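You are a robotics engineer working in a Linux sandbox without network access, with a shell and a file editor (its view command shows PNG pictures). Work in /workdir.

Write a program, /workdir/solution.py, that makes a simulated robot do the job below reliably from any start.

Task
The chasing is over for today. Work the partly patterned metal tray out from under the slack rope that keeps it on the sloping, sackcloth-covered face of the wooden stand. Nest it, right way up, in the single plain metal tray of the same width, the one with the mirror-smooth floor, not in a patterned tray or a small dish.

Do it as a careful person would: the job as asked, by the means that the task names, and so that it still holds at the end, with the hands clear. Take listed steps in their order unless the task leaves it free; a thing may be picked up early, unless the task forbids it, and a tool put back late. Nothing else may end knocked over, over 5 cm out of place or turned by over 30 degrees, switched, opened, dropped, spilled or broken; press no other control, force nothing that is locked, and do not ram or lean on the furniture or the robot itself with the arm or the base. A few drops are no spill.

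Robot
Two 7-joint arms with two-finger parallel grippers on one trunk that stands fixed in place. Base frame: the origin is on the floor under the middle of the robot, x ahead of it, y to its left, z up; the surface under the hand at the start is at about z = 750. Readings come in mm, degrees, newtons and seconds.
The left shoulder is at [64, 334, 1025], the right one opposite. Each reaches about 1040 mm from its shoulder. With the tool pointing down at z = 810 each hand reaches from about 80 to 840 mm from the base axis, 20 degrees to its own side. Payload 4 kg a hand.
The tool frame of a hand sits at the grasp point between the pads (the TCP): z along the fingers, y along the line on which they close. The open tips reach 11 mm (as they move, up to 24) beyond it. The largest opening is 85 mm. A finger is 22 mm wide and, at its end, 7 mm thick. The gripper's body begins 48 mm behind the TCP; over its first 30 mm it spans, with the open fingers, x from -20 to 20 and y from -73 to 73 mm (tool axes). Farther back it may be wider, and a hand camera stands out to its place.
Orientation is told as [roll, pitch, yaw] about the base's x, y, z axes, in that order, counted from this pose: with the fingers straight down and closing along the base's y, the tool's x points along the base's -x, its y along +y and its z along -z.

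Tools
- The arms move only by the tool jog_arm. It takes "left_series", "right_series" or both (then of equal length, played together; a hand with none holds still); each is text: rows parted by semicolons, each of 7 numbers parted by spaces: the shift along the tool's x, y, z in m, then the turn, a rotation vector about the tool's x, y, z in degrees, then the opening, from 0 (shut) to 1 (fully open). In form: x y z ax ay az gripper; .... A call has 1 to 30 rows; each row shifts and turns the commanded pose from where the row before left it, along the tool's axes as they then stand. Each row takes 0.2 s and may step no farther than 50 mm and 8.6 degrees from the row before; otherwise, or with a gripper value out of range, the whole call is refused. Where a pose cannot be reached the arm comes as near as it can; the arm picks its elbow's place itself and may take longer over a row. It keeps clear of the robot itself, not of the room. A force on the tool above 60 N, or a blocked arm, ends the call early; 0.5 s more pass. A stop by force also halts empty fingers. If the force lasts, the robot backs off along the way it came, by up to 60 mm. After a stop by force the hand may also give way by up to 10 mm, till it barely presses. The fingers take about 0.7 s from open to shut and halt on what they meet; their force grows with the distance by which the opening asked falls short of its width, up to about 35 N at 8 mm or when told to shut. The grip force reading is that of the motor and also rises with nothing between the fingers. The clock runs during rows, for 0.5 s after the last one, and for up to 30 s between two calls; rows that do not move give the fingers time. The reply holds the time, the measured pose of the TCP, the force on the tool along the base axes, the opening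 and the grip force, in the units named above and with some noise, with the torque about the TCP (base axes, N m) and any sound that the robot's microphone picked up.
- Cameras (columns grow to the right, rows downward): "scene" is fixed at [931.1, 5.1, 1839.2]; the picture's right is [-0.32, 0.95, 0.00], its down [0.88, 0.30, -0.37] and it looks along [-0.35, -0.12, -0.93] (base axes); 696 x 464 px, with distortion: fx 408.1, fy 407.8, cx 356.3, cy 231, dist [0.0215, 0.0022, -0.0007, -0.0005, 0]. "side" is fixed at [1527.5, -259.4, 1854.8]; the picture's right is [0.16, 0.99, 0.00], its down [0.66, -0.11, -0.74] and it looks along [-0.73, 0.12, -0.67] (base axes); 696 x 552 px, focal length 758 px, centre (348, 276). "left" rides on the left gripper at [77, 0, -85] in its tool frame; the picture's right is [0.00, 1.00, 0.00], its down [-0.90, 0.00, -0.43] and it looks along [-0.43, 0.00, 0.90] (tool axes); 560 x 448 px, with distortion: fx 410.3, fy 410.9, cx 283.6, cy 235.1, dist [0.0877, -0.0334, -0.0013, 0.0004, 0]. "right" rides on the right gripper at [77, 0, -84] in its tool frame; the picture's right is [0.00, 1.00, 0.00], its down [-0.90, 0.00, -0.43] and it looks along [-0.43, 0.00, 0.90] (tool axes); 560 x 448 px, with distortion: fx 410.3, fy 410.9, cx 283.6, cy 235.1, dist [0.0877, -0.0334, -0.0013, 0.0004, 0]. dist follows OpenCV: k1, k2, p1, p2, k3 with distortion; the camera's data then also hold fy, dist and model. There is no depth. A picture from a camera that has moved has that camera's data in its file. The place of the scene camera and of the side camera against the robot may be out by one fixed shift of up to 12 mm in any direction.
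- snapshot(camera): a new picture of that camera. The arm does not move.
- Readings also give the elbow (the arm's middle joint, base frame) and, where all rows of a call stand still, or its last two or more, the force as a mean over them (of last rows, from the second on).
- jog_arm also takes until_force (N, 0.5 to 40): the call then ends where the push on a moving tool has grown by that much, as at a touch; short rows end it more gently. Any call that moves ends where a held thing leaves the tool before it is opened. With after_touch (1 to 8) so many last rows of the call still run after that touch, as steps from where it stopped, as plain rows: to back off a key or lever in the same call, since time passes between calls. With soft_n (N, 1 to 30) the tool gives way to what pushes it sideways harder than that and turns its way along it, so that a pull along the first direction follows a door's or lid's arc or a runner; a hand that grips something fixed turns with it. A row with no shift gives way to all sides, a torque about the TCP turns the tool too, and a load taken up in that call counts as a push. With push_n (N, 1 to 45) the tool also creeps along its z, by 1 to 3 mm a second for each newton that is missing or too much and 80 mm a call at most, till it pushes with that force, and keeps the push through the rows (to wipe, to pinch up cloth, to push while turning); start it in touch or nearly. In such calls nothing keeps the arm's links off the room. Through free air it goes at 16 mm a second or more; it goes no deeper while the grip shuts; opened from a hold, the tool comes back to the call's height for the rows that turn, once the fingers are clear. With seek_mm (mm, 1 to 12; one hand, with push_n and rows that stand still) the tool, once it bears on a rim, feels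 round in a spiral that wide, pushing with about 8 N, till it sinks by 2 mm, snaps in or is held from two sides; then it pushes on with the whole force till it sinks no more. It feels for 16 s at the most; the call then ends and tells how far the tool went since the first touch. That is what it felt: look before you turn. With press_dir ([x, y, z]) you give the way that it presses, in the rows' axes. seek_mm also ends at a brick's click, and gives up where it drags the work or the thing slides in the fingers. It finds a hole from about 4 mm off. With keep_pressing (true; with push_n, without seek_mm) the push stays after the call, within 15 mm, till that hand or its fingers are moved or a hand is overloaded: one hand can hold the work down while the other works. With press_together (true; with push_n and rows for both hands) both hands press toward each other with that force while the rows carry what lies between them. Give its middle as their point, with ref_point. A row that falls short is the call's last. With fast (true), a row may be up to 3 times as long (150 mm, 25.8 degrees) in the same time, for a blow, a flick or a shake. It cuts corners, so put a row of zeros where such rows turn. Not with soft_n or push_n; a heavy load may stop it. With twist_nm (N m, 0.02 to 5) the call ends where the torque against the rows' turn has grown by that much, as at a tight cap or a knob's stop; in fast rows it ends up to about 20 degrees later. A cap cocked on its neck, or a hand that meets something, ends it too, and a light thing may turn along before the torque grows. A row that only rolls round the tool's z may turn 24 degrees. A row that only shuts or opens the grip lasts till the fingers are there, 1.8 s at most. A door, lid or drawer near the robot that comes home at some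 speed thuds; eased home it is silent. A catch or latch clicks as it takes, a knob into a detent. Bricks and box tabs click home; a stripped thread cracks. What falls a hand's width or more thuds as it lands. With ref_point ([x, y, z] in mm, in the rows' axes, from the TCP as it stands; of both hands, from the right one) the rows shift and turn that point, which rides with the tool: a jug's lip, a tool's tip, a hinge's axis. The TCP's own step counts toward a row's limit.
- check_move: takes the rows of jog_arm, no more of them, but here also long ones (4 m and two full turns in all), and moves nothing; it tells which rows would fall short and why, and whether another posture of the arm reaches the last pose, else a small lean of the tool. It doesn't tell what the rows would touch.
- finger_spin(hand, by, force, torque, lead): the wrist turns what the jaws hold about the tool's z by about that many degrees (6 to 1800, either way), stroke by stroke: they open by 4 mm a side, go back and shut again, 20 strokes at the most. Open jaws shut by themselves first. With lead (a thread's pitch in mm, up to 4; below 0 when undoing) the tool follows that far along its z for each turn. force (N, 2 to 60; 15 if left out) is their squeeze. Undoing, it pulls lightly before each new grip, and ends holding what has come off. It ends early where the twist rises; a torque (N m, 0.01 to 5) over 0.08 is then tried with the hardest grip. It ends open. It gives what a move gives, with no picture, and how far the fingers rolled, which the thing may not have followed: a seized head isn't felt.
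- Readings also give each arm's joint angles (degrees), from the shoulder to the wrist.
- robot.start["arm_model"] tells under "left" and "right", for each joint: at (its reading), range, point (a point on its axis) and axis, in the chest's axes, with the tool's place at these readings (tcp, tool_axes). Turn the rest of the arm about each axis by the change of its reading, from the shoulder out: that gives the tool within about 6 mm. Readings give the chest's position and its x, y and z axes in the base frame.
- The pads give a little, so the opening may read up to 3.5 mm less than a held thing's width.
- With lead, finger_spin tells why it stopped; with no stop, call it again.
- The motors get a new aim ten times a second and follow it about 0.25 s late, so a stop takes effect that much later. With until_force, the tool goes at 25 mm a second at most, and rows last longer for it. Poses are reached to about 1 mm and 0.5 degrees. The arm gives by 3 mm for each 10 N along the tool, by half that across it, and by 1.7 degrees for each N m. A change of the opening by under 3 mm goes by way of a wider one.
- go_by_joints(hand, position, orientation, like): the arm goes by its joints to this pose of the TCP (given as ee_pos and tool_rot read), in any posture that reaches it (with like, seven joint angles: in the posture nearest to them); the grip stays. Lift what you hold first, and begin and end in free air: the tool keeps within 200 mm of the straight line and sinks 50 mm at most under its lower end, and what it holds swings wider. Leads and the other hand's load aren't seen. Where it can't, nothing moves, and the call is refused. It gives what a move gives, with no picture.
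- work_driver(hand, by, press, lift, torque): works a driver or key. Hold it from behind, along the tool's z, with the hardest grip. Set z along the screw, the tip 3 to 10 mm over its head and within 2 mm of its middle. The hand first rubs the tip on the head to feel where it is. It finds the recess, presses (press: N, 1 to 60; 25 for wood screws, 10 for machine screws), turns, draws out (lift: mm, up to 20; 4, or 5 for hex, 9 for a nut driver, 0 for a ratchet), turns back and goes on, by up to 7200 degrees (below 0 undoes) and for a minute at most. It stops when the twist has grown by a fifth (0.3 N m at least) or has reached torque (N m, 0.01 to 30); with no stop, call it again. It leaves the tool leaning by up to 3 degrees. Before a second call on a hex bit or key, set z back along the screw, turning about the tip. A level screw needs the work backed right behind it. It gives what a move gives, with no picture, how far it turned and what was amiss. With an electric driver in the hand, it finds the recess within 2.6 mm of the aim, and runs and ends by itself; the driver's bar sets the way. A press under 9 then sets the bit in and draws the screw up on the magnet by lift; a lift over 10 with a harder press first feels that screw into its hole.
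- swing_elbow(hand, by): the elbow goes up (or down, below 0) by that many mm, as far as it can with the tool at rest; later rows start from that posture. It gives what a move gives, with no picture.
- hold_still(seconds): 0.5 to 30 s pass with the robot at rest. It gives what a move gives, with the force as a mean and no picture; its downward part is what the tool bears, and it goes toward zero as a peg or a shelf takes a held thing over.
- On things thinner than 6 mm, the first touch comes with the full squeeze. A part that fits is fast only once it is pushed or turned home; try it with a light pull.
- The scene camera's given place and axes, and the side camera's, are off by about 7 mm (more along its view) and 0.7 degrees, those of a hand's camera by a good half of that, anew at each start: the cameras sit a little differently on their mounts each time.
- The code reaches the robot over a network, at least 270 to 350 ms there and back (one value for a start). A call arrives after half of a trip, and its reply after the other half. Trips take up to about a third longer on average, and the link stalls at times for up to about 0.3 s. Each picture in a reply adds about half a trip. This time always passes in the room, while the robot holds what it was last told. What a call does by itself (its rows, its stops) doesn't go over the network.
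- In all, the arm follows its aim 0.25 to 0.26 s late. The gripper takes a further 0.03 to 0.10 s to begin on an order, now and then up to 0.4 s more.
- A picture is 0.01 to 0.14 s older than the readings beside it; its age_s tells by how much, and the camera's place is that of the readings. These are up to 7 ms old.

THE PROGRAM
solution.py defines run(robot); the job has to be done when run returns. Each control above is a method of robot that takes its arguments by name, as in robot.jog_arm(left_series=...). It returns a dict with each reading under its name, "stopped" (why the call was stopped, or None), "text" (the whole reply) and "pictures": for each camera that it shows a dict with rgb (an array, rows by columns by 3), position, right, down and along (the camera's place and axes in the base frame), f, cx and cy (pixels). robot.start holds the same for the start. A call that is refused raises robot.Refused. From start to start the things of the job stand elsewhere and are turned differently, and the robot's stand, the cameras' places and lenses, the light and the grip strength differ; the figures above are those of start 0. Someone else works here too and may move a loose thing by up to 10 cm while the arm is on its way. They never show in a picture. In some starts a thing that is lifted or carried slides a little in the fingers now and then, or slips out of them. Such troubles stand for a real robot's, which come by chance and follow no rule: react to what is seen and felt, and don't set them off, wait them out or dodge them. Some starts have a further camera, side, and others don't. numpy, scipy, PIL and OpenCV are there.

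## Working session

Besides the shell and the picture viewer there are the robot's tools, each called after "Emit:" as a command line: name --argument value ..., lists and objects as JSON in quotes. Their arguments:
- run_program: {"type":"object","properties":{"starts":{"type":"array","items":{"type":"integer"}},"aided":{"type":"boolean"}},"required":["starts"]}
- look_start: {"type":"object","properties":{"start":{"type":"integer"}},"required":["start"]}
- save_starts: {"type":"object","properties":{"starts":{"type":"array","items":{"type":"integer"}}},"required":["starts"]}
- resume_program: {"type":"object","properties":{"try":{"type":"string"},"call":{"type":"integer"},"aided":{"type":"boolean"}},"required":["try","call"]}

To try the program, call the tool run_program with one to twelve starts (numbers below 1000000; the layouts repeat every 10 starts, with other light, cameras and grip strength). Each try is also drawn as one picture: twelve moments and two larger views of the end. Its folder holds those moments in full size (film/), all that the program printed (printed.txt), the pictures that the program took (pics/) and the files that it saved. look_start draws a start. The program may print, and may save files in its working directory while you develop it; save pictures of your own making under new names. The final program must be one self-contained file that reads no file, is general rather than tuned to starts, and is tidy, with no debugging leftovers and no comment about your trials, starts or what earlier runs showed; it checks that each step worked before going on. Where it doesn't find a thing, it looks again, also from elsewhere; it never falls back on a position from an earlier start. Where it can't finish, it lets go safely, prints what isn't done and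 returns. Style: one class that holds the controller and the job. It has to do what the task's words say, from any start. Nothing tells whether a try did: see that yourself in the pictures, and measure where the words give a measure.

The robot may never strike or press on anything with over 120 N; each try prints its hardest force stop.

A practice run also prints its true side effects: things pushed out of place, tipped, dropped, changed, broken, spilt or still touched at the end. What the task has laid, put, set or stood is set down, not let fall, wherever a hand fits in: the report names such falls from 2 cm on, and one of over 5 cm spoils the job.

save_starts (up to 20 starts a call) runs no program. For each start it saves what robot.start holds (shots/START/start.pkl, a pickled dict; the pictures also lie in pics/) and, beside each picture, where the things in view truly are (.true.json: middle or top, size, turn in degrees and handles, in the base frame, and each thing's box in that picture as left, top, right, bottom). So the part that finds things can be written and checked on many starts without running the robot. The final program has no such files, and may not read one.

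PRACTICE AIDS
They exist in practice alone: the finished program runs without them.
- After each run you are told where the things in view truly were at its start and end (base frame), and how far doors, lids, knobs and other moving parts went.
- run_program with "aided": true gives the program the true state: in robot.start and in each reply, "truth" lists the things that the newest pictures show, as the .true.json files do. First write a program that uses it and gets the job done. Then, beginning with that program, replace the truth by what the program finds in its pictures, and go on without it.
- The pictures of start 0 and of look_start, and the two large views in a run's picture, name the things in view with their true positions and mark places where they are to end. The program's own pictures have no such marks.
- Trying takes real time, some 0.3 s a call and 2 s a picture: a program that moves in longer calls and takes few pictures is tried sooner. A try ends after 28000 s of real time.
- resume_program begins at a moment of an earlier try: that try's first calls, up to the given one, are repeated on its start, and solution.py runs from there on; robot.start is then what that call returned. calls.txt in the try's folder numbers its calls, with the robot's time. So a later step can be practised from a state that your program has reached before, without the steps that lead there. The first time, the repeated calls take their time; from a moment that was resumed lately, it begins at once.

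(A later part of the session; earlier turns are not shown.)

```bash
cd /workdir/dev; ls; wc -l p*.py dbg.py; cat p0_head.py p1_geo.py
```

```text
ba.py
base.py
cal1.py
common.py
dbg.py
dv.py
ex1.py
ex2.py
ex3.py
ex4.py
ex5.py
ex6.py
g1.py
g10.py
g11.py
g2.py
g3.py
g4.py
g5.py
g6.py
g7.py
g8.py
g9.py
go.sh
job.py
kin.py
m0.npy
mk.sh
old1
old2
old3
p0_head.py
p1_geo.py
p2_vis.py
p3_move.py
p4_job.py
rp.py
run_tail.txt
sheet.py
sm.py
t1.py
tr.sh
v1.py
v2.py
v3.py
v4.py
v5.py
v6.py
v7.py
v8.py
z1.py
z2.py
z3.py
z4.py
   41 p0_head.py
   32 p1_geo.py
  273 p2_vis.py
   98 p3_move.py
  241 p4_job.py
   54 dbg.py
  739 total
"""Works the part-chased tray out from under its rope and nests it in the plain tray.

Both hands pinch the tray's wall, one at each side. To reach the stand they come in skewed, the
fingers pointing forward; on the way back they swing square, to have room at the plain tray.

Lengths are in mm and angles in degrees. A tray's pose is a frame (place, axes) at the middle
of its rim, with z out of its hollow. A tool pose is a frame of the same kind.
"""
import cv2
import numpy as np
from scipy.optimize import least_squares
from scipy.spatial.transform import Rotation, Slerp

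RIM, LIP, FLOOR = 145.0, 140.0, 114.0                   # tray: radii of its edge, wall top and floor
DEPTH, WALL = 28.0, 42.0                                # tray: depth, slope of the wall
BITE = 27.0                                             # how far a finger reaches down the wall
TABLE = 750.0
AHEAD, LEFT, UP = np.eye(3)
UPRIGHT = np.eye(3)
FREE = np.diag([30, 30, 30, 10, 10, 0.0])[:5]           # likely shifts and tilts of a tray in a fit
LEVEL = np.diag([30, 30, 30, 1, 1, 0.0])[:5]
TOOL_DOWN = np.diag([-1.0, 1.0, -1.0])
SIDE = {"left": 1, "right": -1}
SHOULDER = {hand: np.array([62.0, 330.0 * side, 1025.0]) for hand, side in SIDE.items()}
ELBOW_UP = [0, 10, 0, 80, 0, 50, 0]                     # joint angles of a working posture
REACH = 718.0                                           # most from the shoulder to the wrist
WRIST = 309.5                                           # from the wrist's middle to the TCP
CAMERA = (np.array([77.0, 0.0, -85.0]),                 # a hand's camera in its tool frame
          Rotation.from_euler("zy", [90, -25.5], degrees=True).as_matrix())


class TrayJob:
    def __init__(self, robot):
        self.robot = robot
        self.reading = robot.start
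        self.cameras = [name for name in ("scene", "side", *SIDE) if name in robot.start["pictures"]]
        self.mount = {hand: np.zeros(6) for hand in SIDE}       # each camera's error on its mount
        self.open_views = {hand: [] for hand in SIDE}
        self.grip = {hand: 1.0 for hand in SIDE}
        self.skew = {}                                          # the hands that are on the tray
        self.tray = self.stand = self.plain = None              # its pose now, at first; the plain tray's
    # ------------------------------------------------------------------ geometry

    @staticmethod
    def unit(v):
        v = np.asarray(v, float)
        return v / np.linalg.norm(v, axis=-1, keepdims=True)

    @staticmethod
    def turn(vector):
        """Rotation matrix of a rotation vector in degrees."""
        return Rotation.from_rotvec(np.radians(vector)).as_matrix()

    @staticmethod
    def angle(a, b):
        """Angle between two unit vectors."""
        return np.degrees(np.arccos(np.clip(a @ b, -1, 1)))

    def axes(self, normal, ahead=(1.0, 0.0, 0.0)):
        """Axes with z along the normal and x as near to `ahead` as that allows."""
        z = self.unit(normal)
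        x = self.unit(ahead - z * (z @ ahead))
        return np.column_stack([x, np.cross(z, x), z])

    @staticmethod
    def circle(tray, radius=RIM, sunk=0.0, count=144):
        """Points and tangents of a circle on the tray, `sunk` below its rim."""
        place, axes = tray
        a = np.linspace(0, 2 * np.pi, count, endpoint=False)
        out = np.column_stack([np.cos(a), np.sin(a)]) @ axes[:, :2].T
        along = np.column_stack([-np.sin(a), np.cos(a)]) @ axes[:, :2].T
        return place + radius * out - sunk * axes[:, 2], along
```

```bash
cd /workdir/dev; cat p2_vis.py p3_move.py
```

```text
    # ------------------------------------------------------------------ cameras

    def make_view(self, picture, hand=None):
        """A picture made ready for measuring; a hand's picture also keeps the tool's pose."""
        lens = np.array([[picture["f"], 0, picture["cx"]],
                         [0, picture.get("fy", picture["f"]), picture["cy"]], [0, 0, 1.0]])
        dist = picture.get("dist")
        axes = np.column_stack([picture["right"], picture["down"], picture["along"]])
        image = np.sqrt(np.asarray(picture["rgb"], np.float32) / 255)
        view = {"lens": lens, "dist": np.zeros(5) if dist is None else np.array(dist, float),
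                "place": np.array(picture["position"], float),
                "axes": Rotation.from_matrix(axes).as_matrix(),
                "image": cv2.GaussianBlur(image, (0, 0), 0.7), "hand": hand}
        if hand:
            view["tool"] = self.pose(hand)
            view["opening"] = self.reading[hand + "_gripper_width"]
            view["given"] = view["place"], view["axes"]
        return view

    def remount(self, view, error):
        """The view with its camera shifted and turned off the given mount (tool axes)."""
        place, axes = view["given"]
        tool = view["tool"][1]
        return dict(view, place=place + tool @ error[:3], axes=self.turn(tool @ error[3:]) @ axes)

    @staticmethod
    def project(view, points):
        local = (points - view["place"]) @ view["axes"]
        depth = np.maximum(local[..., 2], 1.0)
        x, y = np.clip(local[..., 0] / depth, -1.3, 1.3), np.clip(local[..., 1] / depth, -1.3, 1.3)
        k1, k2, p1, p2, k3 = view["dist"]
        r2 = x * x + y * y
        gain = 1 + r2 * (k1 + r2 * (k2 + r2 * k3))
        bent = np.stack([x * gain + 2 * p1 * x * y + p2 * (r2 + 2 * x * x),
                         y * gain + p1 * (r2 + 2 * y * y) + 2 * p2 * x * y], axis=-1)
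        return bent * np.diag(view["lens"])[:2] + view["lens"][:2, 2]

    @staticmethod
    def rays(view, pixels):
        flat = cv2.undistortPoints(np.asarray(pixels, float).reshape(-1, 1, 2), view["lens"], view["dist"])
        return np.column_stack([flat[:, 0], np.ones(len(flat))]) @ view["axes"].T

    @staticmethod
    def sample(image, pixels):
        pixels = pixels.astype(np.float32)
        return cv2.remap(image, pixels[..., 0], pixels[..., 1], cv2.INTER_LINEAR,
                         borderMode=cv2.BORDER_REPLICATE)

    def in_sight(self, view, points):
        """Which points lie inside the picture, behind neither the camera's own fingers nor a covering tray."""
        pixels = self.project(view, points)
        size = view["image"].shape[1::-1]
        seen = np.all((pixels > 3) & (pixels < np.subtract(size, 4)), axis=1)
        if view["hand"]:
            place, axes = view["tool"]
            eye = (view["place"] - place) @ axes
            way = (points - view["place"]) @ axes
            half = view["opening"] / 2
            tip = 24 - 13 * (half / 42.5) ** 2
            for x in (-11, 0, 11):
                _, y, z = (eye + way * ((x - eye[0]) / np.minimum(way[:, :1], -1e-6))).T
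                outer = half + 17 + 2.5 * np.maximum(tip - 38 - z, 0)
                seen &= ~((z < tip + 1) & (abs(y) > half - 3) & (abs(y) < outer))
        if "cover" in view:
            place, axes = view["cover"]
            eye, way = (view["place"] - place) @ axes, (points - view["place"]) @ axes
            for radius, sunk in ((RIM, 0), (FLOOR, DEPTH)):
                crossing = eye - way * (eye[2] + sunk) / way[:, 2:]
                seen &= np.linalg.norm(crossing[:, :2], axis=1) > radius + 5
        return seen

    def find_edges(self, view, points, tangents, spread):
        """For each model point the likeliest edge across its curve: pixel, normal, offset, contrast."""
        pixels = self.project(view, points)
        along = self.unit(self.project(view, points + 0.5 * tangents) - pixels + 1e-9)
        across = np.column_stack([along[:, 1], -along[:, 0]])
        steps = np.arange(-3 * spread - 1, 3 * spread + 1.1, 0.5)
        line = pixels[:, None] + steps[None, :, None] * across[:, None]
        profile = sum(self.sample(view["image"], line + k * along[:, None]) for k in (-1.5, 0, 1.5)) / 3
        slope = 2 * np.linalg.norm(np.gradient(profile, axis=1), axis=2)
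        before, at, after = slope[:, :-2], slope[:, 1:-1], slope[:, 2:]
        peaks = np.where((at >= before) & (at > after), at, 0)
        best = np.argmax(np.sqrt(peaks) * np.exp(-steps[1:-1] ** 2 / (2 * spread ** 2)), axis=1)
        pick = np.arange(len(best)), best
        fine = 0.25 * (after[pick] - before[pick]) / np.maximum(2 * at[pick] - before[pick] - after[pick], 1e-9)
        offset = steps[1:-1][best] + np.clip(fine, -0.25, 0.25)
        return pixels + across * offset[:, None], across, offset, peaks[pick]

    def pad_outline(self, view):
        """Edges of the open finger pads: points, tangents, and which of them run lengthwise."""
        half = view["opening"] / 2
        lines = []
        for s in (-1, 1):
            lines += [((11, s * (half + 1.5), -24), (11, s * (half + 1.5), 5), 12),
                      ((11, s * (half + 6.7), -24), (11, s * (half + 6.7), 5), 12),
                      ((-11, s * half, -14), (-11, s * half, 4), 8),
                      ((11, s * (half + 2.2), -26), (11, s * (half + 6), -26), 6),
                      ((11, s * (half + 0.7), 8.1), (11, s * (half + 6), 8.1), 6)]
        points = np.vstack([np.linspace(a, b, n) for a, b, n in lines])
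        tangents = np.vstack([np.tile(self.unit(np.subtract(b, a)), (n, 1)) for a, b, n in lines])
        place, axes = view["tool"]
        return place + points @ axes.T, tangents @ axes.T, tangents[:, 2] > 0.5

    def calibrate(self, views):
        """Measures how a hand's camera sits on its mount, from the open pads in its pictures."""
        outlines = [self.pad_outline(view) for view in views]
        lengthwise = outlines[0][2]

        def best_shift(shifts, used):
            total = 0
            for view, (points, tangents, _) in zip(views, outlines):
                view = self.remount(view, np.zeros(6))
                across = self.find_edges(view, points[used], tangents[used], 1)[1]
                pixels = self.project(view, points[used] - (shifts @ view["tool"][1].T)[:, None])
                step = self.sample(view["image"], pixels + across) - self.sample(view["image"], pixels - across)
                total = total + np.sqrt(np.minimum(np.linalg.norm(step, axis=2), 0.15)).mean(axis=1)
            return shifts[np.argmax(total)]

        shift = best_shift(np.mgrid[-13:13.1:0.4, -10:10.1:0.25, 0:1].reshape(3, -1).T, lengthwise)
        shift = best_shift(shift + np.outer(np.arange(-18, 18.1, 0.25), UP), ~lengthwise)
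        shift = best_shift(shift + np.mgrid[-2:2.1:0.4, -1:1.1:0.25, -3:3.1:0.5].reshape(3, -1).T,
                           np.ones_like(lengthwise))
        error = np.r_[shift, 0, 0, 0]
        for spread in (2, 1.5, 1):
            found = [self.find_edges(self.remount(view, error), points, tangents, spread)
                     for view, (points, tangents, _) in zip(views, outlines)]

            def misfit(e):
                parts = [np.minimum(contrast / 0.03, 1)
                         * np.sum((self.project(self.remount(view, e), outline[0]) - edge) * across, axis=1)
                         for view, outline, (edge, across, _, contrast) in zip(views, outlines, found)]
                return np.r_[np.concatenate(parts), e[:3] / 10, e[3:] * 2]

            error = least_squares(misfit, error, loss="soft_l1", f_scale=0.4).x
        self.mount[views[0]["hand"]] = error

    # ------------------------------------------------------------------ finding trays

    def tilts(self, around, most, step):
        """Normals on a grid round the given one."""
        axes = self.axes(around)
        span = np.arange(-(most // step), most // step + 1) * step
        return [axes @ self.turn([a, b, 0])[:, 2] for a in span for b in span if np.hypot(a, b) <= most]

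    @staticmethod
    def long_edges(view):
        """Marks the pixels on long, smooth edges, and gives the direction across the edge at each."""
        dx, dy = (cv2.Sobel(view["image"], cv2.CV_32F, *order) for order in ((1, 0), (0, 1)))
        xx, xy, yy = (cv2.GaussianBlur((a * b).sum(axis=2), (0, 0), 2.0) for a, b in ((dx, dx), (dx, dy), (dy, dy)))
        channel = np.argmax(dx ** 2 + dy ** 2, axis=2)[..., None]
        dx, dy = ((1000 * np.take_along_axis(d, channel, 2)[..., 0]).astype(np.int16) for d in (dx, dy))
        straight = np.hypot(xx - yy, 2 * xy) > 0.65 * (xx + yy)
        return (cv2.Canny(dx, dy, 70, 150, L2gradient=True) > 0) & straight, np.arctan2(2 * xy, xx - yy) / 2

    def edge_rays(self, view, box):
        """Rays to the long edges round a box, and the normals of the sheets they span."""
        marked, across = self.long_edges(view)
        rows, cols = np.nonzero(marked)
        pixels = np.column_stack([cols, rows]).astype(float)
        outline = self.project(view, box)
        near = np.all((pixels >= outline.min(axis=0)) & (pixels <= outline.max(axis=0)), axis=1)
        if near.sum() < 50:
            return None
        across = across[rows[near], cols[near]]
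        ray = self.rays(view, pixels[near])
        return ray, np.cross(ray, self.rays(view, pixels[near] + np.column_stack([-np.sin(across), np.cos(across)])))

    def vote_rims(self, view, normals, low, high, keep):
        """Circles of the tray's width that the picture's edges vote for, with the middle in a box."""
        def corners(margin):
            return np.array(np.meshgrid(*zip(low - margin, high + margin))).reshape(3, -1).T

        edges = self.edge_rays(view, corners(np.array([RIM, RIM, RIM / 2])))
        if edges is None:
            return []
        ray, sheet = edges
        cell = 4.0
        found = []
        for normal in normals:
            axes = self.axes(normal)
            box = (corners(0) - view["place"]) @ axes
            first, last = box.min(axis=0), box.max(axis=0)
            size = ((last - first)[:2] / cell).astype(int) + 1
            local = ray @ axes
            facing = local[:, 2] < -0.1
            spot = local[facing, :2] / -local[facing, 2:]
            inward = self.unit(sheet[facing] @ axes[:, :2] + 1e-15)
            spot = np.vstack([spot, spot]).T.astype(np.float32) / cell
            inward = ((RIM * np.vstack([inward, -inward]) - first[:2]).T / cell + 1).astype(np.float32)
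            height = max(-last[2], 40.0)
            while height < -first[2]:
                i, j = (np.clip(height * spot[k] + inward[k], 0, size[k] + 1).astype(int) for k in (0, 1))
                votes = np.bincount(i * (size[1] + 2) + j, minlength=(size + 2).prod()).reshape(size + 2)
                votes = cv2.GaussianBlur(votes[1:-1, 1:-1].astype(np.float32), (0, 0), 1.0)
                for _ in range(3):
                    _, most, _, (j, i) = cv2.minMaxLoc(votes)
                    offset = axes @ [first[0] + cell * (i + 0.5), first[1] + cell * (j + 0.5), -height]
                    place = view["place"] + offset
                    if most > 0 and np.all((place >= low) & (place <= high)):
                        found.append((most * np.linalg.norm(offset), place, axes))
                    votes[max(i - 10, 0):i + 11, max(j - 10, 0):j + 11] = 0
                height *= 1.025
        picked = []
        for _, place, axes in sorted(found, key=lambda item: -item[0]):
            way = self.unit(place - view["place"])
            same = [(p, a) for p, a in picked if np.linalg.norm(np.cross(p - place, way)) < 60]
            if len(same) < 5 and all(np.linalg.norm(place - p) > 25 or self.angle(axes[:, 2], a[:, 2]) > 12
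                                     for p, a in same):
                picked.append((place, axes))
                if len(picked) == keep:
                    break
        return picked

    def displace(self, tray, motion, pivot):
        """A tray's pose after a shift and a turn about a pivot, all in its own frame."""
        turn = self.turn(motion[3:])
        return self.compose(tray, (pivot - turn @ pivot + motion[:3], turn))

    def fit_rim(self, views, tray, ways=FREE, pivot=np.zeros(3), spreads=(3, 2, 1.5, 1, 1)):
        """Moves a tray's pose along the given ways till its rim lies on the edges of all the views."""
        change = np.zeros(len(ways))
        for spread in spreads:
            points, tangents = self.circle(self.displace(tray, change @ ways, pivot))
            found = [(view, self.in_sight(view, points), *self.find_edges(view, points, tangents, spread))
                     for view in views]

            def misfit(c):
                rim = self.circle(self.displace(tray, c @ ways, pivot))[0]
                parts = [seen * np.minimum(contrast / 0.06, 1)
                         * np.sum((self.project(view, rim) - edge) * across, axis=1)
                         for view, seen, edge, across, _, contrast in found]
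                return np.r_[np.concatenate(parts), c]

            change = least_squares(misfit, change, loss="cauchy", f_scale=spread / 2, max_nfev=12).x
        return self.displace(tray, change @ ways, pivot)

    def support(self, view, tray, radius=RIM, sunk=0.0):
        """The share of a circle on the tray that shows as an edge, of what should be in sight."""
        points, tangents = self.circle(tray, radius, sunk)
        seen = self.in_sight(view, points)
        _, _, offset, contrast = self.find_edges(view, points, tangents, 1)
        return np.sum(seen * np.minimum(contrast / 0.06, 1) * np.exp(-offset ** 2 / 2)) / max(seen.sum(), 50)

    def roughness(self, view, tray):
        """How patterned the tray's floor looks, glare left out: near 0 for a smooth one."""
        grey = view["image"].mean(axis=2)
        grain = cv2.GaussianBlur(abs(grey - cv2.GaussianBlur(grey, (0, 0), 2.0)), (0, 0), 1.5)
        points = np.vstack([self.circle(tray, radius, DEPTH, int(radius))[0] for radius in range(30, 106, 8)])
        pixels = self.project(view, points[self.in_sight(view, points)])[None]
        if pixels.shape[1] < 150:
            return np.inf
        light = self.sample(grey, pixels)[0]
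        grain = (self.sample(grain, pixels)[0] / (light + 0.05))[light < 0.93]
        return 100 * np.percentile(grain, 35) if len(grain) > 60 else np.inf

    def spot_trays(self, view, normals, low, high, keep=10, ways=FREE):
        """The trays that one picture shows with their middle in a box: (support, pose), best first."""
        low, high = np.array(low, float), np.array(high, float)
        found = []
        for guess in self.vote_rims(view, normals, low, high, keep):
            tray = self.fit_rim([view], guess, ways)
            # The circle may be the floor's edge of a tray that lies nearer.
            nearer = view["place"] + (tray[0] - view["place"]) * FLOOR / RIM + DEPTH * tray[1][:, 2]
            outer = self.fit_rim([view], (nearer, tray[1]), ways)
            if self.support(view, outer) > max(self.support(view, tray) - 0.1, 0.6):
                tray = outer
            if np.all((tray[0] > low - 15) & (tray[0] < high + 15)):
                found.append((self.support(view, tray), tray))
        picked = []
        for support, tray in sorted(found, key=lambda item: -item[0]):
            if all(np.linalg.norm(tray[0] - other[0]) > 40 for _, other in picked):
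                picked.append((support, tray))
        return picked

    # ------------------------------------------------------------------ moving

    def pose(self, hand):
        """The measured pose of a hand."""
        turned = Rotation.from_euler("xyz", self.reading[hand + "_tool_rot"], degrees=True)
        return np.array(self.reading[hand + "_ee_pos"], float), turned.as_matrix() @ TOOL_DOWN

    @staticmethod
    def compose(outer, inner):
        """A frame given within another one, in the outer one's own terms."""
        return outer[0] + outer[1] @ inner[0], outer[1] @ inner[1]

    @staticmethod
    def invert(frame):
        return -frame[1].T @ frame[0], frame[1].T

    @staticmethod
    def legs(paths, step, turn):
        """Cuts the hands' paths into legs that set off and end gently, with one frame for each row."""
        places = {hand: np.array([place for place, _ in path]) for hand, path in paths.items()}
        turns = {hand: Rotation.from_matrix([axes for _, axes in path]) for hand, path in paths.items()}
        costs = [np.linalg.norm(np.diff(p, axis=0), axis=1) / step for p in places.values()]
        costs += [np.degrees((t[:-1].inv() * t[1:]).magnitude()) / turn for t in turns.values()]
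        marks = np.r_[0, np.cumsum(np.max(costs, axis=0) + 1e-6)]
        ends = np.linspace(0, marks[-1], int(marks[-1] // 28) + 2)
        for first, last in zip(ends, ends[1:]):
            rows = np.arange(1, np.ceil(last - first) + 3)
            speed = np.minimum(np.minimum(rows, rows[::-1]), 3)
            at = np.minimum(first + (last - first) * np.cumsum(speed) / speed.sum(), marks[-1])
            yield {hand: list(zip(np.column_stack([np.interp(at, marks, column) for column in places[hand].T]),
                                  Slerp(marks, turns[hand])(at).as_matrix())) for hand in paths}

    @staticmethod
    def series(start, frames, grip):
        """The text of the rows that lead from `start` through the frames."""
        rows = []
        for frame in frames:
            shift = start[1].T @ (frame[0] - start[0]) / 1000
            spin = Rotation.from_matrix(start[1].T @ frame[1]).as_rotvec(degrees=True)
            rows.append(" ".join(f"{value:.6f}" for value in (*shift, *spin, grip)))
            start = frame
        return ";".join(rows)

    def move(self, paths, step=45.0, turn=8.0, **options):
        """Leads each hand through its poses, both in step. Returns why they were stopped, or None."""
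        starts = {hand: self.pose(hand) for hand in paths}
        for leg in self.legs({hand: [starts[hand], *path] for hand, path in paths.items()}, step, turn):
            rows = {hand + "_series": self.series(starts[hand], leg[hand], self.grip[hand]) for hand in leg}
            self.reading = self.robot.jog_arm(**rows, **options)
            if self.reading["stopped"]:
                break
            starts = {hand: frames[-1] for hand, frames in leg.items()}
        return self.reading["stopped"]

    def set_grip(self, hands, opening):
        self.grip.update(dict.fromkeys(hands, opening))
        rows = ";".join([f"0 0 0 0 0 0 {opening}"] * 4)
        self.reading = self.robot.jog_arm(**{hand + "_series": rows for hand in hands})

    def travel(self, hand, pose, by_joints=False):
        """Takes an empty hand to a pose in free air, by its joints if that is wished or needed."""
        if not by_joints:
            self.move({hand: [pose]})
            if self.is_near(self.pose(hand), pose):
                return True
        orientation = Rotation.from_matrix(pose[1] @ TOOL_DOWN).as_euler("xyz", degrees=True)
        try:
            self.reading = self.robot.go_by_joints(hand=hand, position=pose[0].tolist(),
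                                                   orientation=orientation.tolist(), like=ELBOW_UP)
        except self.robot.Refused:
            self.move({hand: [pose]})
        return self.is_near(self.pose(hand), pose)

    @staticmethod
    def is_near(frame, other, within=20):
        return (np.linalg.norm(frame[0] - other[0]) < within
                and Rotation.from_matrix(frame[1].T @ other[1]).magnitude() < np.radians(5))

    def stretch(self, hand, pose):
        """How far the wrist stands from the shoulder at a tool pose."""
        return np.linalg.norm(pose[0] - WRIST * pose[1][:, 2] - SHOULDER[hand])

    def gaze(self, eye, target, down):
        """The tool pose that puts a hand's camera at `eye`, looking at the target."""
        axes = self.axes(target - eye, down) @ self.turn(-90 * UP) @ CAMERA[1].T
        return eye - axes @ CAMERA[0], axes

    def look(self, camera):
        """A new view; a hand's first few with open fingers also serve to calibrate its camera."""
        picture = self.robot.snapshot(camera=camera)["pictures"][camera]
        if camera not in SIDE:
            return self.make_view(picture)
        view = self.make_view(picture, camera)
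        if view["opening"] > 83 and len(self.open_views[camera]) < 4:
            self.open_views[camera].append(view)
            self.calibrate(self.open_views[camera])
        return self.remount(view, self.mount[camera])
```

```bash
cd /workdir/dev; cat p4_job.py dbg.py go.sh mk.sh tr.sh
```

```text
    # ------------------------------------------------------------------ looking for the trays

    def search_views(self, spots):
        """Sets of views to search: from where the cameras are, then from above each spot."""
        yield [self.look(camera) for camera in self.cameras]
        for spot in spots:
            hand = "left" if spot[1] > 0 else "right"
            eye = np.array([min(spot[0] - 100, 520), 0.8 * spot[1], 1400.0])
            self.travel(hand, self.gaze(eye, np.array(spot, float), SHOULDER[hand] - eye), by_joints=True)
            yield [self.look(hand), self.look("scene")]
        self.stand_ready()

    def stand_ready(self):
        for hand, side in SIDE.items():
            self.travel(hand, (np.array([380.0, 340.0 * side, 1250.0]), TOOL_DOWN))

    def find_plain_tray(self):
        """The tray on the table whose floor is smooth."""
        level = TABLE + DEPTH + 4
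        for views in self.search_views([(x, y, level) for x in (450, 750) for y in (-350, 350)]):
            found = [(self.roughness(view, tray), tray) for view in views
                     for support, tray in self.spot_trays(view, [UP], [250, -800, level - 18],
                                                          [950, 800, level + 25], 6, LEVEL) if support > 0.68]
            roughness, tray = min(found, key=lambda item: item[0], default=(np.inf, None))
            if roughness < 1.5:
                return tray
        raise RuntimeError("the plain tray was not found")

    def find_sloping_trays(self):
        """Guesses at the tray that lies on the stand's sloping face, likeliest first."""
        normals = [n for n in self.tilts(self.turn(30 * LEFT)[:, 2], 32, 8) if 17 < self.angle(n, UP) < 43]
        for views in self.search_views([(850, y, 1020) for y in (-200, 200)]):
            for view in views:
                found = self.spot_trays(view, normals, [600, -550, 900], [1050, 550, 1150])
                if found and found[0][0] > 0.7:
                    yield found[0][1]

    def best_fit(self, views, guesses, ways=FREE, pivot=np.zeros(3)):
        """Fits each guess to all the views together; gives the best one's mean support and its pose."""
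        trays = [self.fit_rim(views, guess, ways, pivot, (6, 4, 3, 2, 1.5, 1, 1)) for guess in guesses]
        found = [(np.mean([self.support(view, tray) for view in views]), tray) for tray in trays]
        support, (place, axes) = max(found, key=lambda item: item[0], default=(0, (UP, UPRIGHT)))
        return support, (place, self.axes(axes[:, 2]))

    def measure_work_tray(self, guess):
        """Measures the tray near a guessed pose, by two near looks of each free hand. Tells if it is there."""
        views = [self.look(hand) for hand in self.skew]
        for hand in self.free_hands():
            for offset in ((-200, 160, 380), (-90, 270, 250)):
                eye = guess[0] + np.multiply(offset, [1, SIDE[hand], 1])
                pose = self.gaze(eye, guess[0], SHOULDER[hand] - eye)
                self.travel(hand, pose, by_joints=self.angle(pose[1][:, 0], self.pose(hand)[1][:, 0]) > 90)
                views.append(self.look(hand))
        views = [self.remount(view, self.mount[view["hand"]]) for view in views]
        normals = self.tilts(guess[1][:, 2], 8, 4)
        support, self.tray = self.best_fit(views, [guess] + [tray for view in views for _, tray in self.spot_trays(
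            view, normals, guess[0] - 120, guess[0] + 120, 5)[:1]])
        return support > 0.55

    def measure_plain_tray(self):
        """Finds the plain tray anew, looking past the held one. Tells whether it was seen."""
        span = np.array([150, 150, 15])
        for cameras in (list(SIDE), self.cameras):
            views = [dict(self.look(camera), cover=self.tray) for camera in cameras]
            guesses = [self.plain] + [tray for view in views for _, tray in self.spot_trays(
                view, [UP], self.plain[0] - span, self.plain[0] + span, 4, LEVEL)[:1]]
            views = [view for view in views if self.in_sight(view, self.circle(self.plain)[0]).sum() > 50]
            support, plain = self.best_fit(views, guesses if views else [], LEVEL)
            if support > 0.55:
                self.plain = plain
                return True
        return False

    def measure_held_tray(self):
        """Corrects the pose of the tray that both hands hold for what it has slid between the pads."""
        views = [self.look(hand) for hand in SIDE]
        pivot = LIP / np.tan(np.radians(WALL)) * UP
        guesses = [self.displace(self.tray, np.array([0, 0, 0, roll, pitch, 0]), pivot)
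                   for roll in (-4, 0, 4) for pitch in (-4, 0, 4)]
        support, tray = self.best_fit(views, guesses, np.diag([3, 1, 2, 4, 4, 0.0])[:5], pivot)
        if support > 0.55:
            self.tray = tray

    # ------------------------------------------------------------------ holding

    @staticmethod
    def wall(hand):
        """At a hand's side of a tray: the way out, the way down the wall, the wall's normal."""
        out = SIDE[hand] * LEFT
        cos, sin = np.cos(np.radians(WALL)), np.sin(np.radians(WALL))
        return out, -cos * out - sin * UP, cos * UP - sin * out

    def pinch(self, hand, skew, offset=0.0):
        """The tool's pose for a hold on the tray's wall, the fingers skewed toward the tray's x."""
        out, down, _ = self.wall(hand)
        cos, sin = np.cos(np.radians(skew)), np.sin(np.radians(skew))
        z, x = cos * down + sin * AHEAD, cos * AHEAD - sin * down
        tip = LIP * out + (BITE - 11 * sin) * down + 14 * sin * AHEAD
        return self.compose(self.tray, (tip - 24 * z + offset, np.column_stack([x, np.cross(z, x), z])))

    def least_skew(self, hand, offset=0.0, start=45):
        """The least skew with which a hand reaches its hold."""
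        return next((skew for skew in range(start, 76)
                     if self.stretch(hand, self.pinch(hand, skew, offset)) < REACH), 76)

    def slip_over(self, hand, skew, deepest):
        """Slips a hand's fingers over the wall, till the lower one meets the board or they are deep enough."""
        _, down, normal = self.wall(hand)
        above, before, near = (self.pinch(hand, self.least_skew(hand, offset, skew), offset) for offset in
                               (-31 * down + 25 * UP, -31 * down - normal, -15 * down - normal))
        self.grip[hand] = 0.2
        self.move({hand: [above]})
        if not self.move({hand: [before, near]}, 4, 2, until_force=5):
            self.move({hand: [self.pinch(hand, skew, depth * down) for depth in (-5, deepest)]}, 2, 1, until_force=3)
            depth = (self.pose(hand)[0] - self.pinch(hand, skew)[0]) @ self.tray[1] @ down
            if -5 < depth < 10:
                self.move({hand: [self.pinch(hand, skew, depth * down + normal)]}, 2)
                self.skew[hand] = skew
                return True
        self.move({hand: [before, above]}, 10)
        return False

    def free_hands(self):
        return [hand for hand in SIDE if hand not in self.skew]

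    def has_wall(self, hand):
        return 1.0 < self.reading[hand + "_gripper_width"] < 9

    def carry(self, path, step=40.0, turn=5.0, **options):
        """Leads the held tray through its poses. Returns why it was stopped, or None."""
        holds = {hand: self.compose(self.invert(self.tray), self.pose(hand)) for hand in self.skew}
        paths = {hand: [self.compose(pose, hold) for pose in path] for hand, hold in holds.items()}
        stopped = self.move(paths, step, turn, **options)
        places, axes = zip(*(self.compose(self.pose(hand), self.invert(hold)) for hand, hold in holds.items()))
        self.tray = np.mean(places, axis=0), Rotation.from_matrix(axes).mean().as_matrix()
        return stopped

    def bring(self, path, step=40.0, turn=5.0):
        """Carries the tray to each pose in turn, and makes sure that it got there in the hands."""
        for pose in path:
            for _ in range(4):
                self.carry([pose], step, turn)
                if not all(self.has_wall(hand) for hand in self.skew):
                    raise RuntimeError("a hand has lost the tray")
                if self.is_near(self.tray, pose, 8):
                    break
            else:
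                raise RuntimeError("the tray could not be carried on")

    def seat(self, skews, deeper=0.0):
        """Eases the grips till they only cradle the wall, swings the hands to new skews and shuts them."""
        poses = {hand: self.pinch(hand, skew, deeper * self.wall(hand)[1]) for hand, skew in skews.items()}
        if SNUG: self.set_grip(skews, SNUG)
        for _ in range(4):
            self.move({hand: [pose] for hand, pose in poses.items()}, 5, 5)
            if all(self.is_near(self.pose(hand), pose, 6) for hand, pose in poses.items()):
                break
        else:
            raise RuntimeError("the hands could not be swung round")
        self.set_grip(skews, 0.0)
        self.skew.update(skews)

    # ------------------------------------------------------------------ the job

    def over_board(self, pitch, slide, gap, roll=0.0, shift=0.0):
        """The tray's pose with its foot raised, its top slid down the board and its floor just over it."""
        turned = np.zeros(3), self.turn(-pitch * LEFT) @ self.turn(-roll * AHEAD)
        top = self.circle(turned)[0][:, 0].min()
        lowest = self.circle(turned, FLOOR, DEPTH)[0][:, 2].min()
        return self.compose(self.stand, (np.array([slide - RIM - top, shift, gap - DEPTH - lowest]), turned[1]))

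    def take_from_stand(self):
        for guess in self.find_sloping_trays():
            if self.measure_work_tray(guess):
                break
        self.stand = self.tray
        skews = {hand: self.least_skew(hand) for hand in SIDE}
        for hand, skew in skews.items():
            if skew <= max(60, min(skews.values())) and not self.slip_over(hand, skew, 11):
                raise RuntimeError("no hold")
        self.set_grip(self.skew, 0.0)

    def work_free(self):
        self.carry([self.over_board(*step) for step in ((5, 0, 1), (11, 0, 2), (14, 18, 3), (16, 46, 4))], 8, 3)
        for hand in self.free_hands():
            self.bring([self.over_board(16, 46, 0, 12 * SIDE[hand], 45 * SIDE[hand])], 10, 3)
            if not (self.measure_work_tray(self.tray) and self.slip_over(hand, self.least_skew(hand, start=57), 3)):
                raise RuntimeError("no second hold")
            self.set_grip([hand], 0.0)

    def lift_off(self):
        (x, _, z), normal = self.stand[0], self.stand[1][:, 2]
        y = self.tray[0][1]
        middle = np.clip(y, -110, 110)
        self.bring([(np.array([x + 40, y + 0.3 * (middle - y), z + 80]), self.axes(normal + 5 * UP)),
                    (np.array([x - 30, middle, z + 165]), UPRIGHT),
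                    (np.array([x - 310, (middle + self.plain[0][1]) / 2, z + 175]), UPRIGHT)])
        self.measure_held_tray()
        self.seat(dict.fromkeys(SIDE, 0), 4)

    def nest(self):
        x, _, z = self.stand[0]
        column = np.array([min(self.plain[0][0], x - 400), self.plain[0][1], 0])
        self.bring([(column + (z + 165) * UP, UPRIGHT), (column + (self.plain[0][2] + 300) * UP, UPRIGHT)])
        if not self.measure_plain_tray():
            raise RuntimeError("the plain tray was not found again")
        place, axes = self.plain
        self.bring([(place + 170 * UP, UPRIGHT)])
        for hand in SIDE: self.look(hand)
        self.bring([(place + 45 * UP, axes)], 30)
        self.carry([(place + 2 * UP, axes)], 3, until_force=4)
        print("TOUCH", self.tray[0] - place)
        if self.tray[0][2] - place[2] > 35:
            raise RuntimeError("the tray did not go down")
        self.let_go()

    def let_go(self):
        self.carry([(self.tray[0] + 4 * UP, self.tray[1])], 3)
        self.set_grip(self.skew, 0.12)
        ways = {hand: self.tray[1] @ self.wall(hand)[1] for hand in self.skew}
        self.move({hand: [(self.pose(hand)[0] - 38 * down, self.pose(hand)[1])] for hand, down in ways.items()}, 4)
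        self.skew = {}
        self.grip.update(dict.fromkeys(ways, 1.0))
        self.move({hand: [(self.pose(hand)[0] - 70 * down + 130 * UP, self.pose(hand)[1])]
                   for hand, down in ways.items()})

    def is_nested(self):
        views = [self.look(hand) for hand in SIDE]
        support, self.tray = self.best_fit(views, [(self.plain[0] + 6 * UP, self.plain[1])])
        print("FINAL", support, self.tray[0] - self.plain[0], self.angle(self.tray[1][:, 2], self.plain[1][:, 2]),
              [self.roughness(view, self.tray) for view in views])

    def do_job(self):
        self.stand_ready()
        self.plain = self.find_plain_tray()
        self.take_from_stand()
        self.work_free()
        self.lift_off()
        self.nest()
        self.is_nested()


import pickle, traceback
np.set_printoptions(precision=1, suppress=True, linewidth=220)
TRACE = open('trace.txt', 'w')
def print(*a): TRACE.write(' '.join(str(x) for x in a) + '\n'); TRACE.flush()
class Spy:
    """Development only: logs every call."""
    def __init__(s, robot):
        s.r = robot; s.start = robot.start; s.Refused = robot.Refused; s.h = 'right'; s.log = [('0', None, robot.start)]; s.n = 0; s.last = robot.start; s.seen = None
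    def __getattr__(s, name):
        f = getattr(s.r, name)
        def call(**kw):
            fn = [x.name for x in traceback.extract_stack()[:-1] if x.name not in ('move', 'look', '<listcomp>', '<dictcomp>', 'carry', 'f', 'bring')][-1]
            try: r = f(**kw)
            except s.Refused as e:
                print('REFUSED', name, fn, e); raise
            s.n += name != 'check_move'
            if name == 'snapshot':
                r2 = dict(s.last); r2.update(r); s.log.append(('%d %s' % (s.n, fn), kw['camera'], r2))
                tr = [(t['name'][:5], t['centre'], t['tilt']) for t in r.get('truth', []) if t['name'][:5] in ('part-', 'plain')]
                print('#%d %s %s' % (s.n, fn, kw['camera']), tr if tr != s.seen else ''); s.seen = tr
            elif name == 'check_move':
                print('   check', r['text'][:300])
            else:
                s.last = r
                hs = [h for h in SIDE if h + '_series' in kw or kw.get('hand') == h] or [s.h]
                for h in hs:
                    s.h = h
                    I = lambda k: np.round(r[h + k]).astype(int).tolist()
                    print('#%d %s %s %s t%.0f' % (s.n, fn, name[:2], h[0], r['t']), I('_ee_pos'), I('_tool_rot'), r.get(h + '_mean force') or r[h + '_force'], 'M%.2f' % np.linalg.norm(r[h + '_moment']), r[h + '_gripper_width'], r[h + '_grip_force'], I('_joint angles'), (r['stopped'] or '')[:90],
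                      ' '.join(l[:200] for l in r['text'].split('\n') if any(w in l.lower() for w in ('sound', 'short', 'heard', 'thud'))))
            return r
        return call
class Dev(TrayJob):
    def rel(s, tag):
        T = [t for t in s.robot.r.snapshot(camera='scene').get('truth', []) if t['name'].startswith(('part', 'plain'))] if 'truth' in s.robot.start else []
        W = [t for t in T if t['name'].startswith('part')]; P = [t for t in T if t['name'].startswith('plain')]
        r = s.reading; o = ['REL %-7s t%.0f' % (tag[:7], r['t'])]
        if W and s.tray is not None: o += [s.tray[1].T @ (np.array(W[0]['centre']) - s.tray[0]) + 14 * UP, 'tilt %d/%.0f' % (W[0]['tilt'], s.angle(s.tray[1][:, 2], UP))]
        if P and 'plain' in tag: o += ['plain', np.array(P[0]['centre']) - s.plain[0] + 14 * UP]
        print(*o, *['w%.1f g%.0f F%s M%.2f' % (r[h + '_gripper_width'], r[h + '_grip_force'], np.round(r[h + '_force']).astype(int), np.linalg.norm(r[h + '_moment'])) for h in SIDE], (r['stopped'] or '')[:40])
    def best_fit(s, *a, **k):
        r = TrayJob.best_fit(s, *a, **k); print('FIT', traceback.extract_stack()[-2].name, '%.2f' % r[0], r[1][0], np.degrees(r[1][1][:2, 2])); return r
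def wrap(name):
    def f(s, *a, **k):
        r = getattr(TrayJob, name)(s, *a, **k); s.rel(name.replace('measure_', '')); return r
    setattr(Dev, name, f)
for name in ('take_from_stand', 'bring', 'seat', 'measure_held_tray', 'measure_plain_tray', 'let_go', 'work_free', 'measure_work_tray'): wrap(name)
def run(robot):
    spy = Spy(robot)
    try: Dev(spy).do_job()
    except Exception: print(traceback.format_exc()); raise
    finally: pickle.dump(spy.log, open('log.pkl', 'wb'))
#!/bin/bash
cd /workdir/dev; ./mk.sh; (cat job.py dbg.py; echo "$1") > ../solution.py; cd /tmp; python3 -c "import sys; sys.path.insert(0,'/workdir'); import solution"
#!/bin/bash
cd /workdir/dev; cat p[0-9]_*.py > job.py
#!/bin/bash
# tr.sh RUN 'regex'
for d in /workdir/runs/$1*; do echo "== $d"; grep -E "${2:-^(REL|FIT|TOUCH|FINAL|REFUSED|Runtime)}" $d/trace.txt | cut -c1-${3:-170}; done
```

View /workdir/runs/014_start4/film.png

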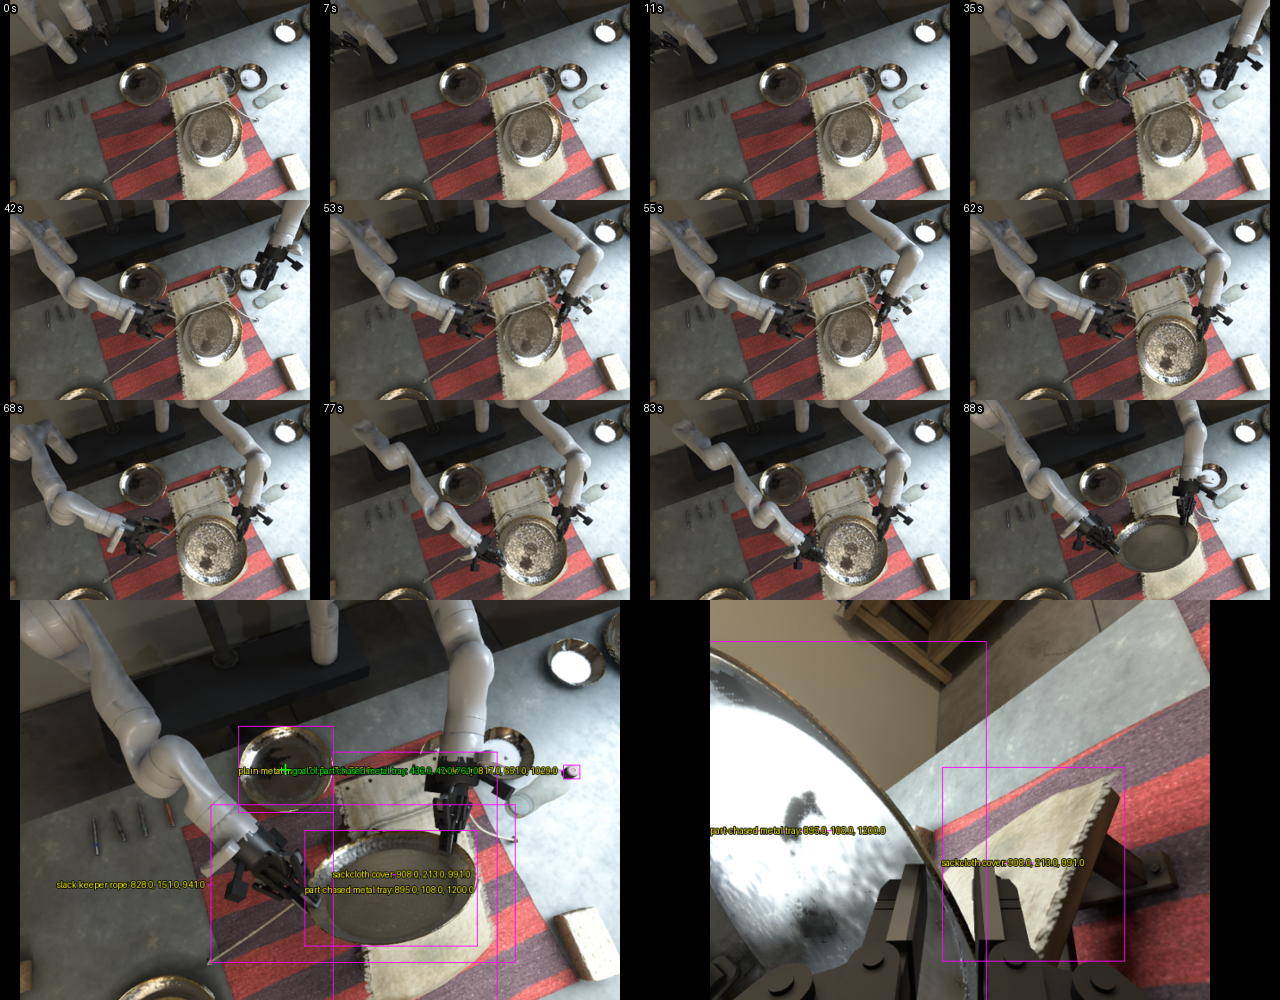

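```bash
cd /workdir/runs/014_start4; ls . film; tail -32 trace.txt | cut -c1-230; cat printed.txt | tail -20
```

```text
.:
calls.txt
film
film.png
log.pkl
pics
printed.txt
solution.py
trace.txt

film:
00_0s.png
01_7s.png
02_11s.png
03_35s.png
04_42s.png
05_53s.png
06_55s.png
07_62s.png
08_68s.png
09_77s.png
10_83s.png
11_88s.png
FIT measure_work_tray 0.63 [ 950.2  194.4 1052.4] [12.5 -5.2]
REL work_tr t68 [-1.8 -3.8 -1.9] tilt 13/14 w3.7 g28 F[ 1  0 -2] M0.29 w85.5 g0 F[0 0 1] M0.03 
#31 slip_over jo r t73 [953, 32, 1079] [-59, 24, 131] [-0.3, -0.5, -0.3] M0.03 17.4 0.0 [24, 64, 22, 23, -38, 35, -42]  
#32 slip_over jo r t76 [942, 47, 1047] [-58, 22, 135] [-0.8, -0.1, 0.1] M0.04 17.4 0.1 [23, 64, 16, 27, -40, 33, -35]  
#33 slip_over jo r t80 [942, 60, 1038] [-58, 21, 135] [0.0, 0.1, 0.2] M0.04 17.4 0.0 [24, 66, 18, 24, -40, 34, -37]  
#34 slip_over jo r t81 [941, 61, 1038] [-58, 22, 134] [-0.6, -0.5, -0.8] M0.07 17.4 0.1 [24, 66, 18, 26, -40, 32, -37]  
#35 set_grip jo r t83 [941, 59, 1036] [-58, 22, 134] [-1.01, -1.66, -0.21] M0.17 3.8 26.8 [24, 66, 18, 26, -40, 32, -37]  
REL work_fr t83 [-2.  -1.7 -1.1] tilt 13/14 w3.7 g28 F[ 1  2 -1] M0.26 w3.8 g27 F[-1 -2  0] M0.17 
#36 lift_off jo l t86 [936, 304, 1093] [62, 30, -136] [7.9, 4.5, -7.0] M0.36 3.9 28.1 [-19, 55, -26, 47, -38, 34, 11]  
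#36 lift_off jo r t86 [930, 34, 1100] [-59, 32, 133] [4.1, -1.0, -5.7] M0.68 3.8 27.8 [26, 56, 17, 39, -37, 24, -28]  
#37 lift_off jo l t88 [867, 245, 1190] [65, 34, -135] [7.4, 5.5, -6.6] M1.07 18.2 30.3 [-22, 40, -31, 64, -41, 25, 14]  
#37 lift_off jo r t88 [861, -34, 1198] [-64, 36, 132] [4.9, -7.3, -7.0] M1.04 17.5 30.3 [20, 37, 4, 62, -38, 15, -13]  
Traceback (most recent call last):
  File "solution.py", line 737, in run
    try: Dev(spy).do_job()
         ~~~~~~~~~~~~~~~^^
  File "solution.py", line 683, in do_job
    self.lift_off()
    ~~~~~~~~~~~~~^^
  File "solution.py", line 640, in lift_off
    self.bring([(np.array([x + 40, y + 0.3 * (middle - y), z + 80]), self.axes(normal + 5 * UP)),
    ~~~~~~~~~~^^^^^^^^^^^^^^^^^^^^^^^^^^^^^^^^^^^^^^^^^^^^^^^^^^^^^^^^^^^^^^^^^^^^^^^^^^^^^^^^^^^
  File "solution.py", line 732, in f
    r = getattr(TrayJob, name)(s, *a, **k); s.rel(name.replace('measure_', '')); return r
  File "solution.py", line 589, in bring
    raise RuntimeError("a hand has lost the tray")
RuntimeError: a hand has lost the tray

  File "solution.py", line 737, in run
    try: Dev(spy).do_job()
         ~~~~~~~~~~~~~~~^^
  File "solution.py", line 683, in do_job
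    self.lift_off()
    ~~~~~~~~~~~~~^^
  File "solution.py", line 640, in lift_off
    self.bring([(np.array([x + 40, y + 0.3 * (middle - y), z + 80]), self.axes(normal + 5 * UP)),
    ~~~~~~~~~~^^^^^^^^^^^^^^^^^^^^^^^^^^^^^^^^^^^^^^^^^^^^^^^^^^^^^^^^^^^^^^^^^^^^^^^^^^^^^^^^^^^
                (np.array([x - 30, middle, z + 165]), UPRIGHT),
                ^^^^^^^^^^^^^^^^^^^^^^^^^^^^^^^^^^^^^^^^^^^^^^^
                (np.array([x - 310, (middle + self.plain[0][1]) / 2, z + 175]), UPRIGHT)])
                ^^^^^^^^^^^^^^^^^^^^^^^^^^^^^^^^^^^^^^^^^^^^^^^^^^^^^^^^^^^^^^^^^^^^^^^^^^
  File "solution.py", line 732, in f
    r = getattr(TrayJob, name)(s, *a, **k); s.rel(name.replace('measure_', '')); return r
  File "solution.py", line 589, in bring
    raise RuntimeError("a hand has lost the tray")
RuntimeError: a hand has lost the tray
```

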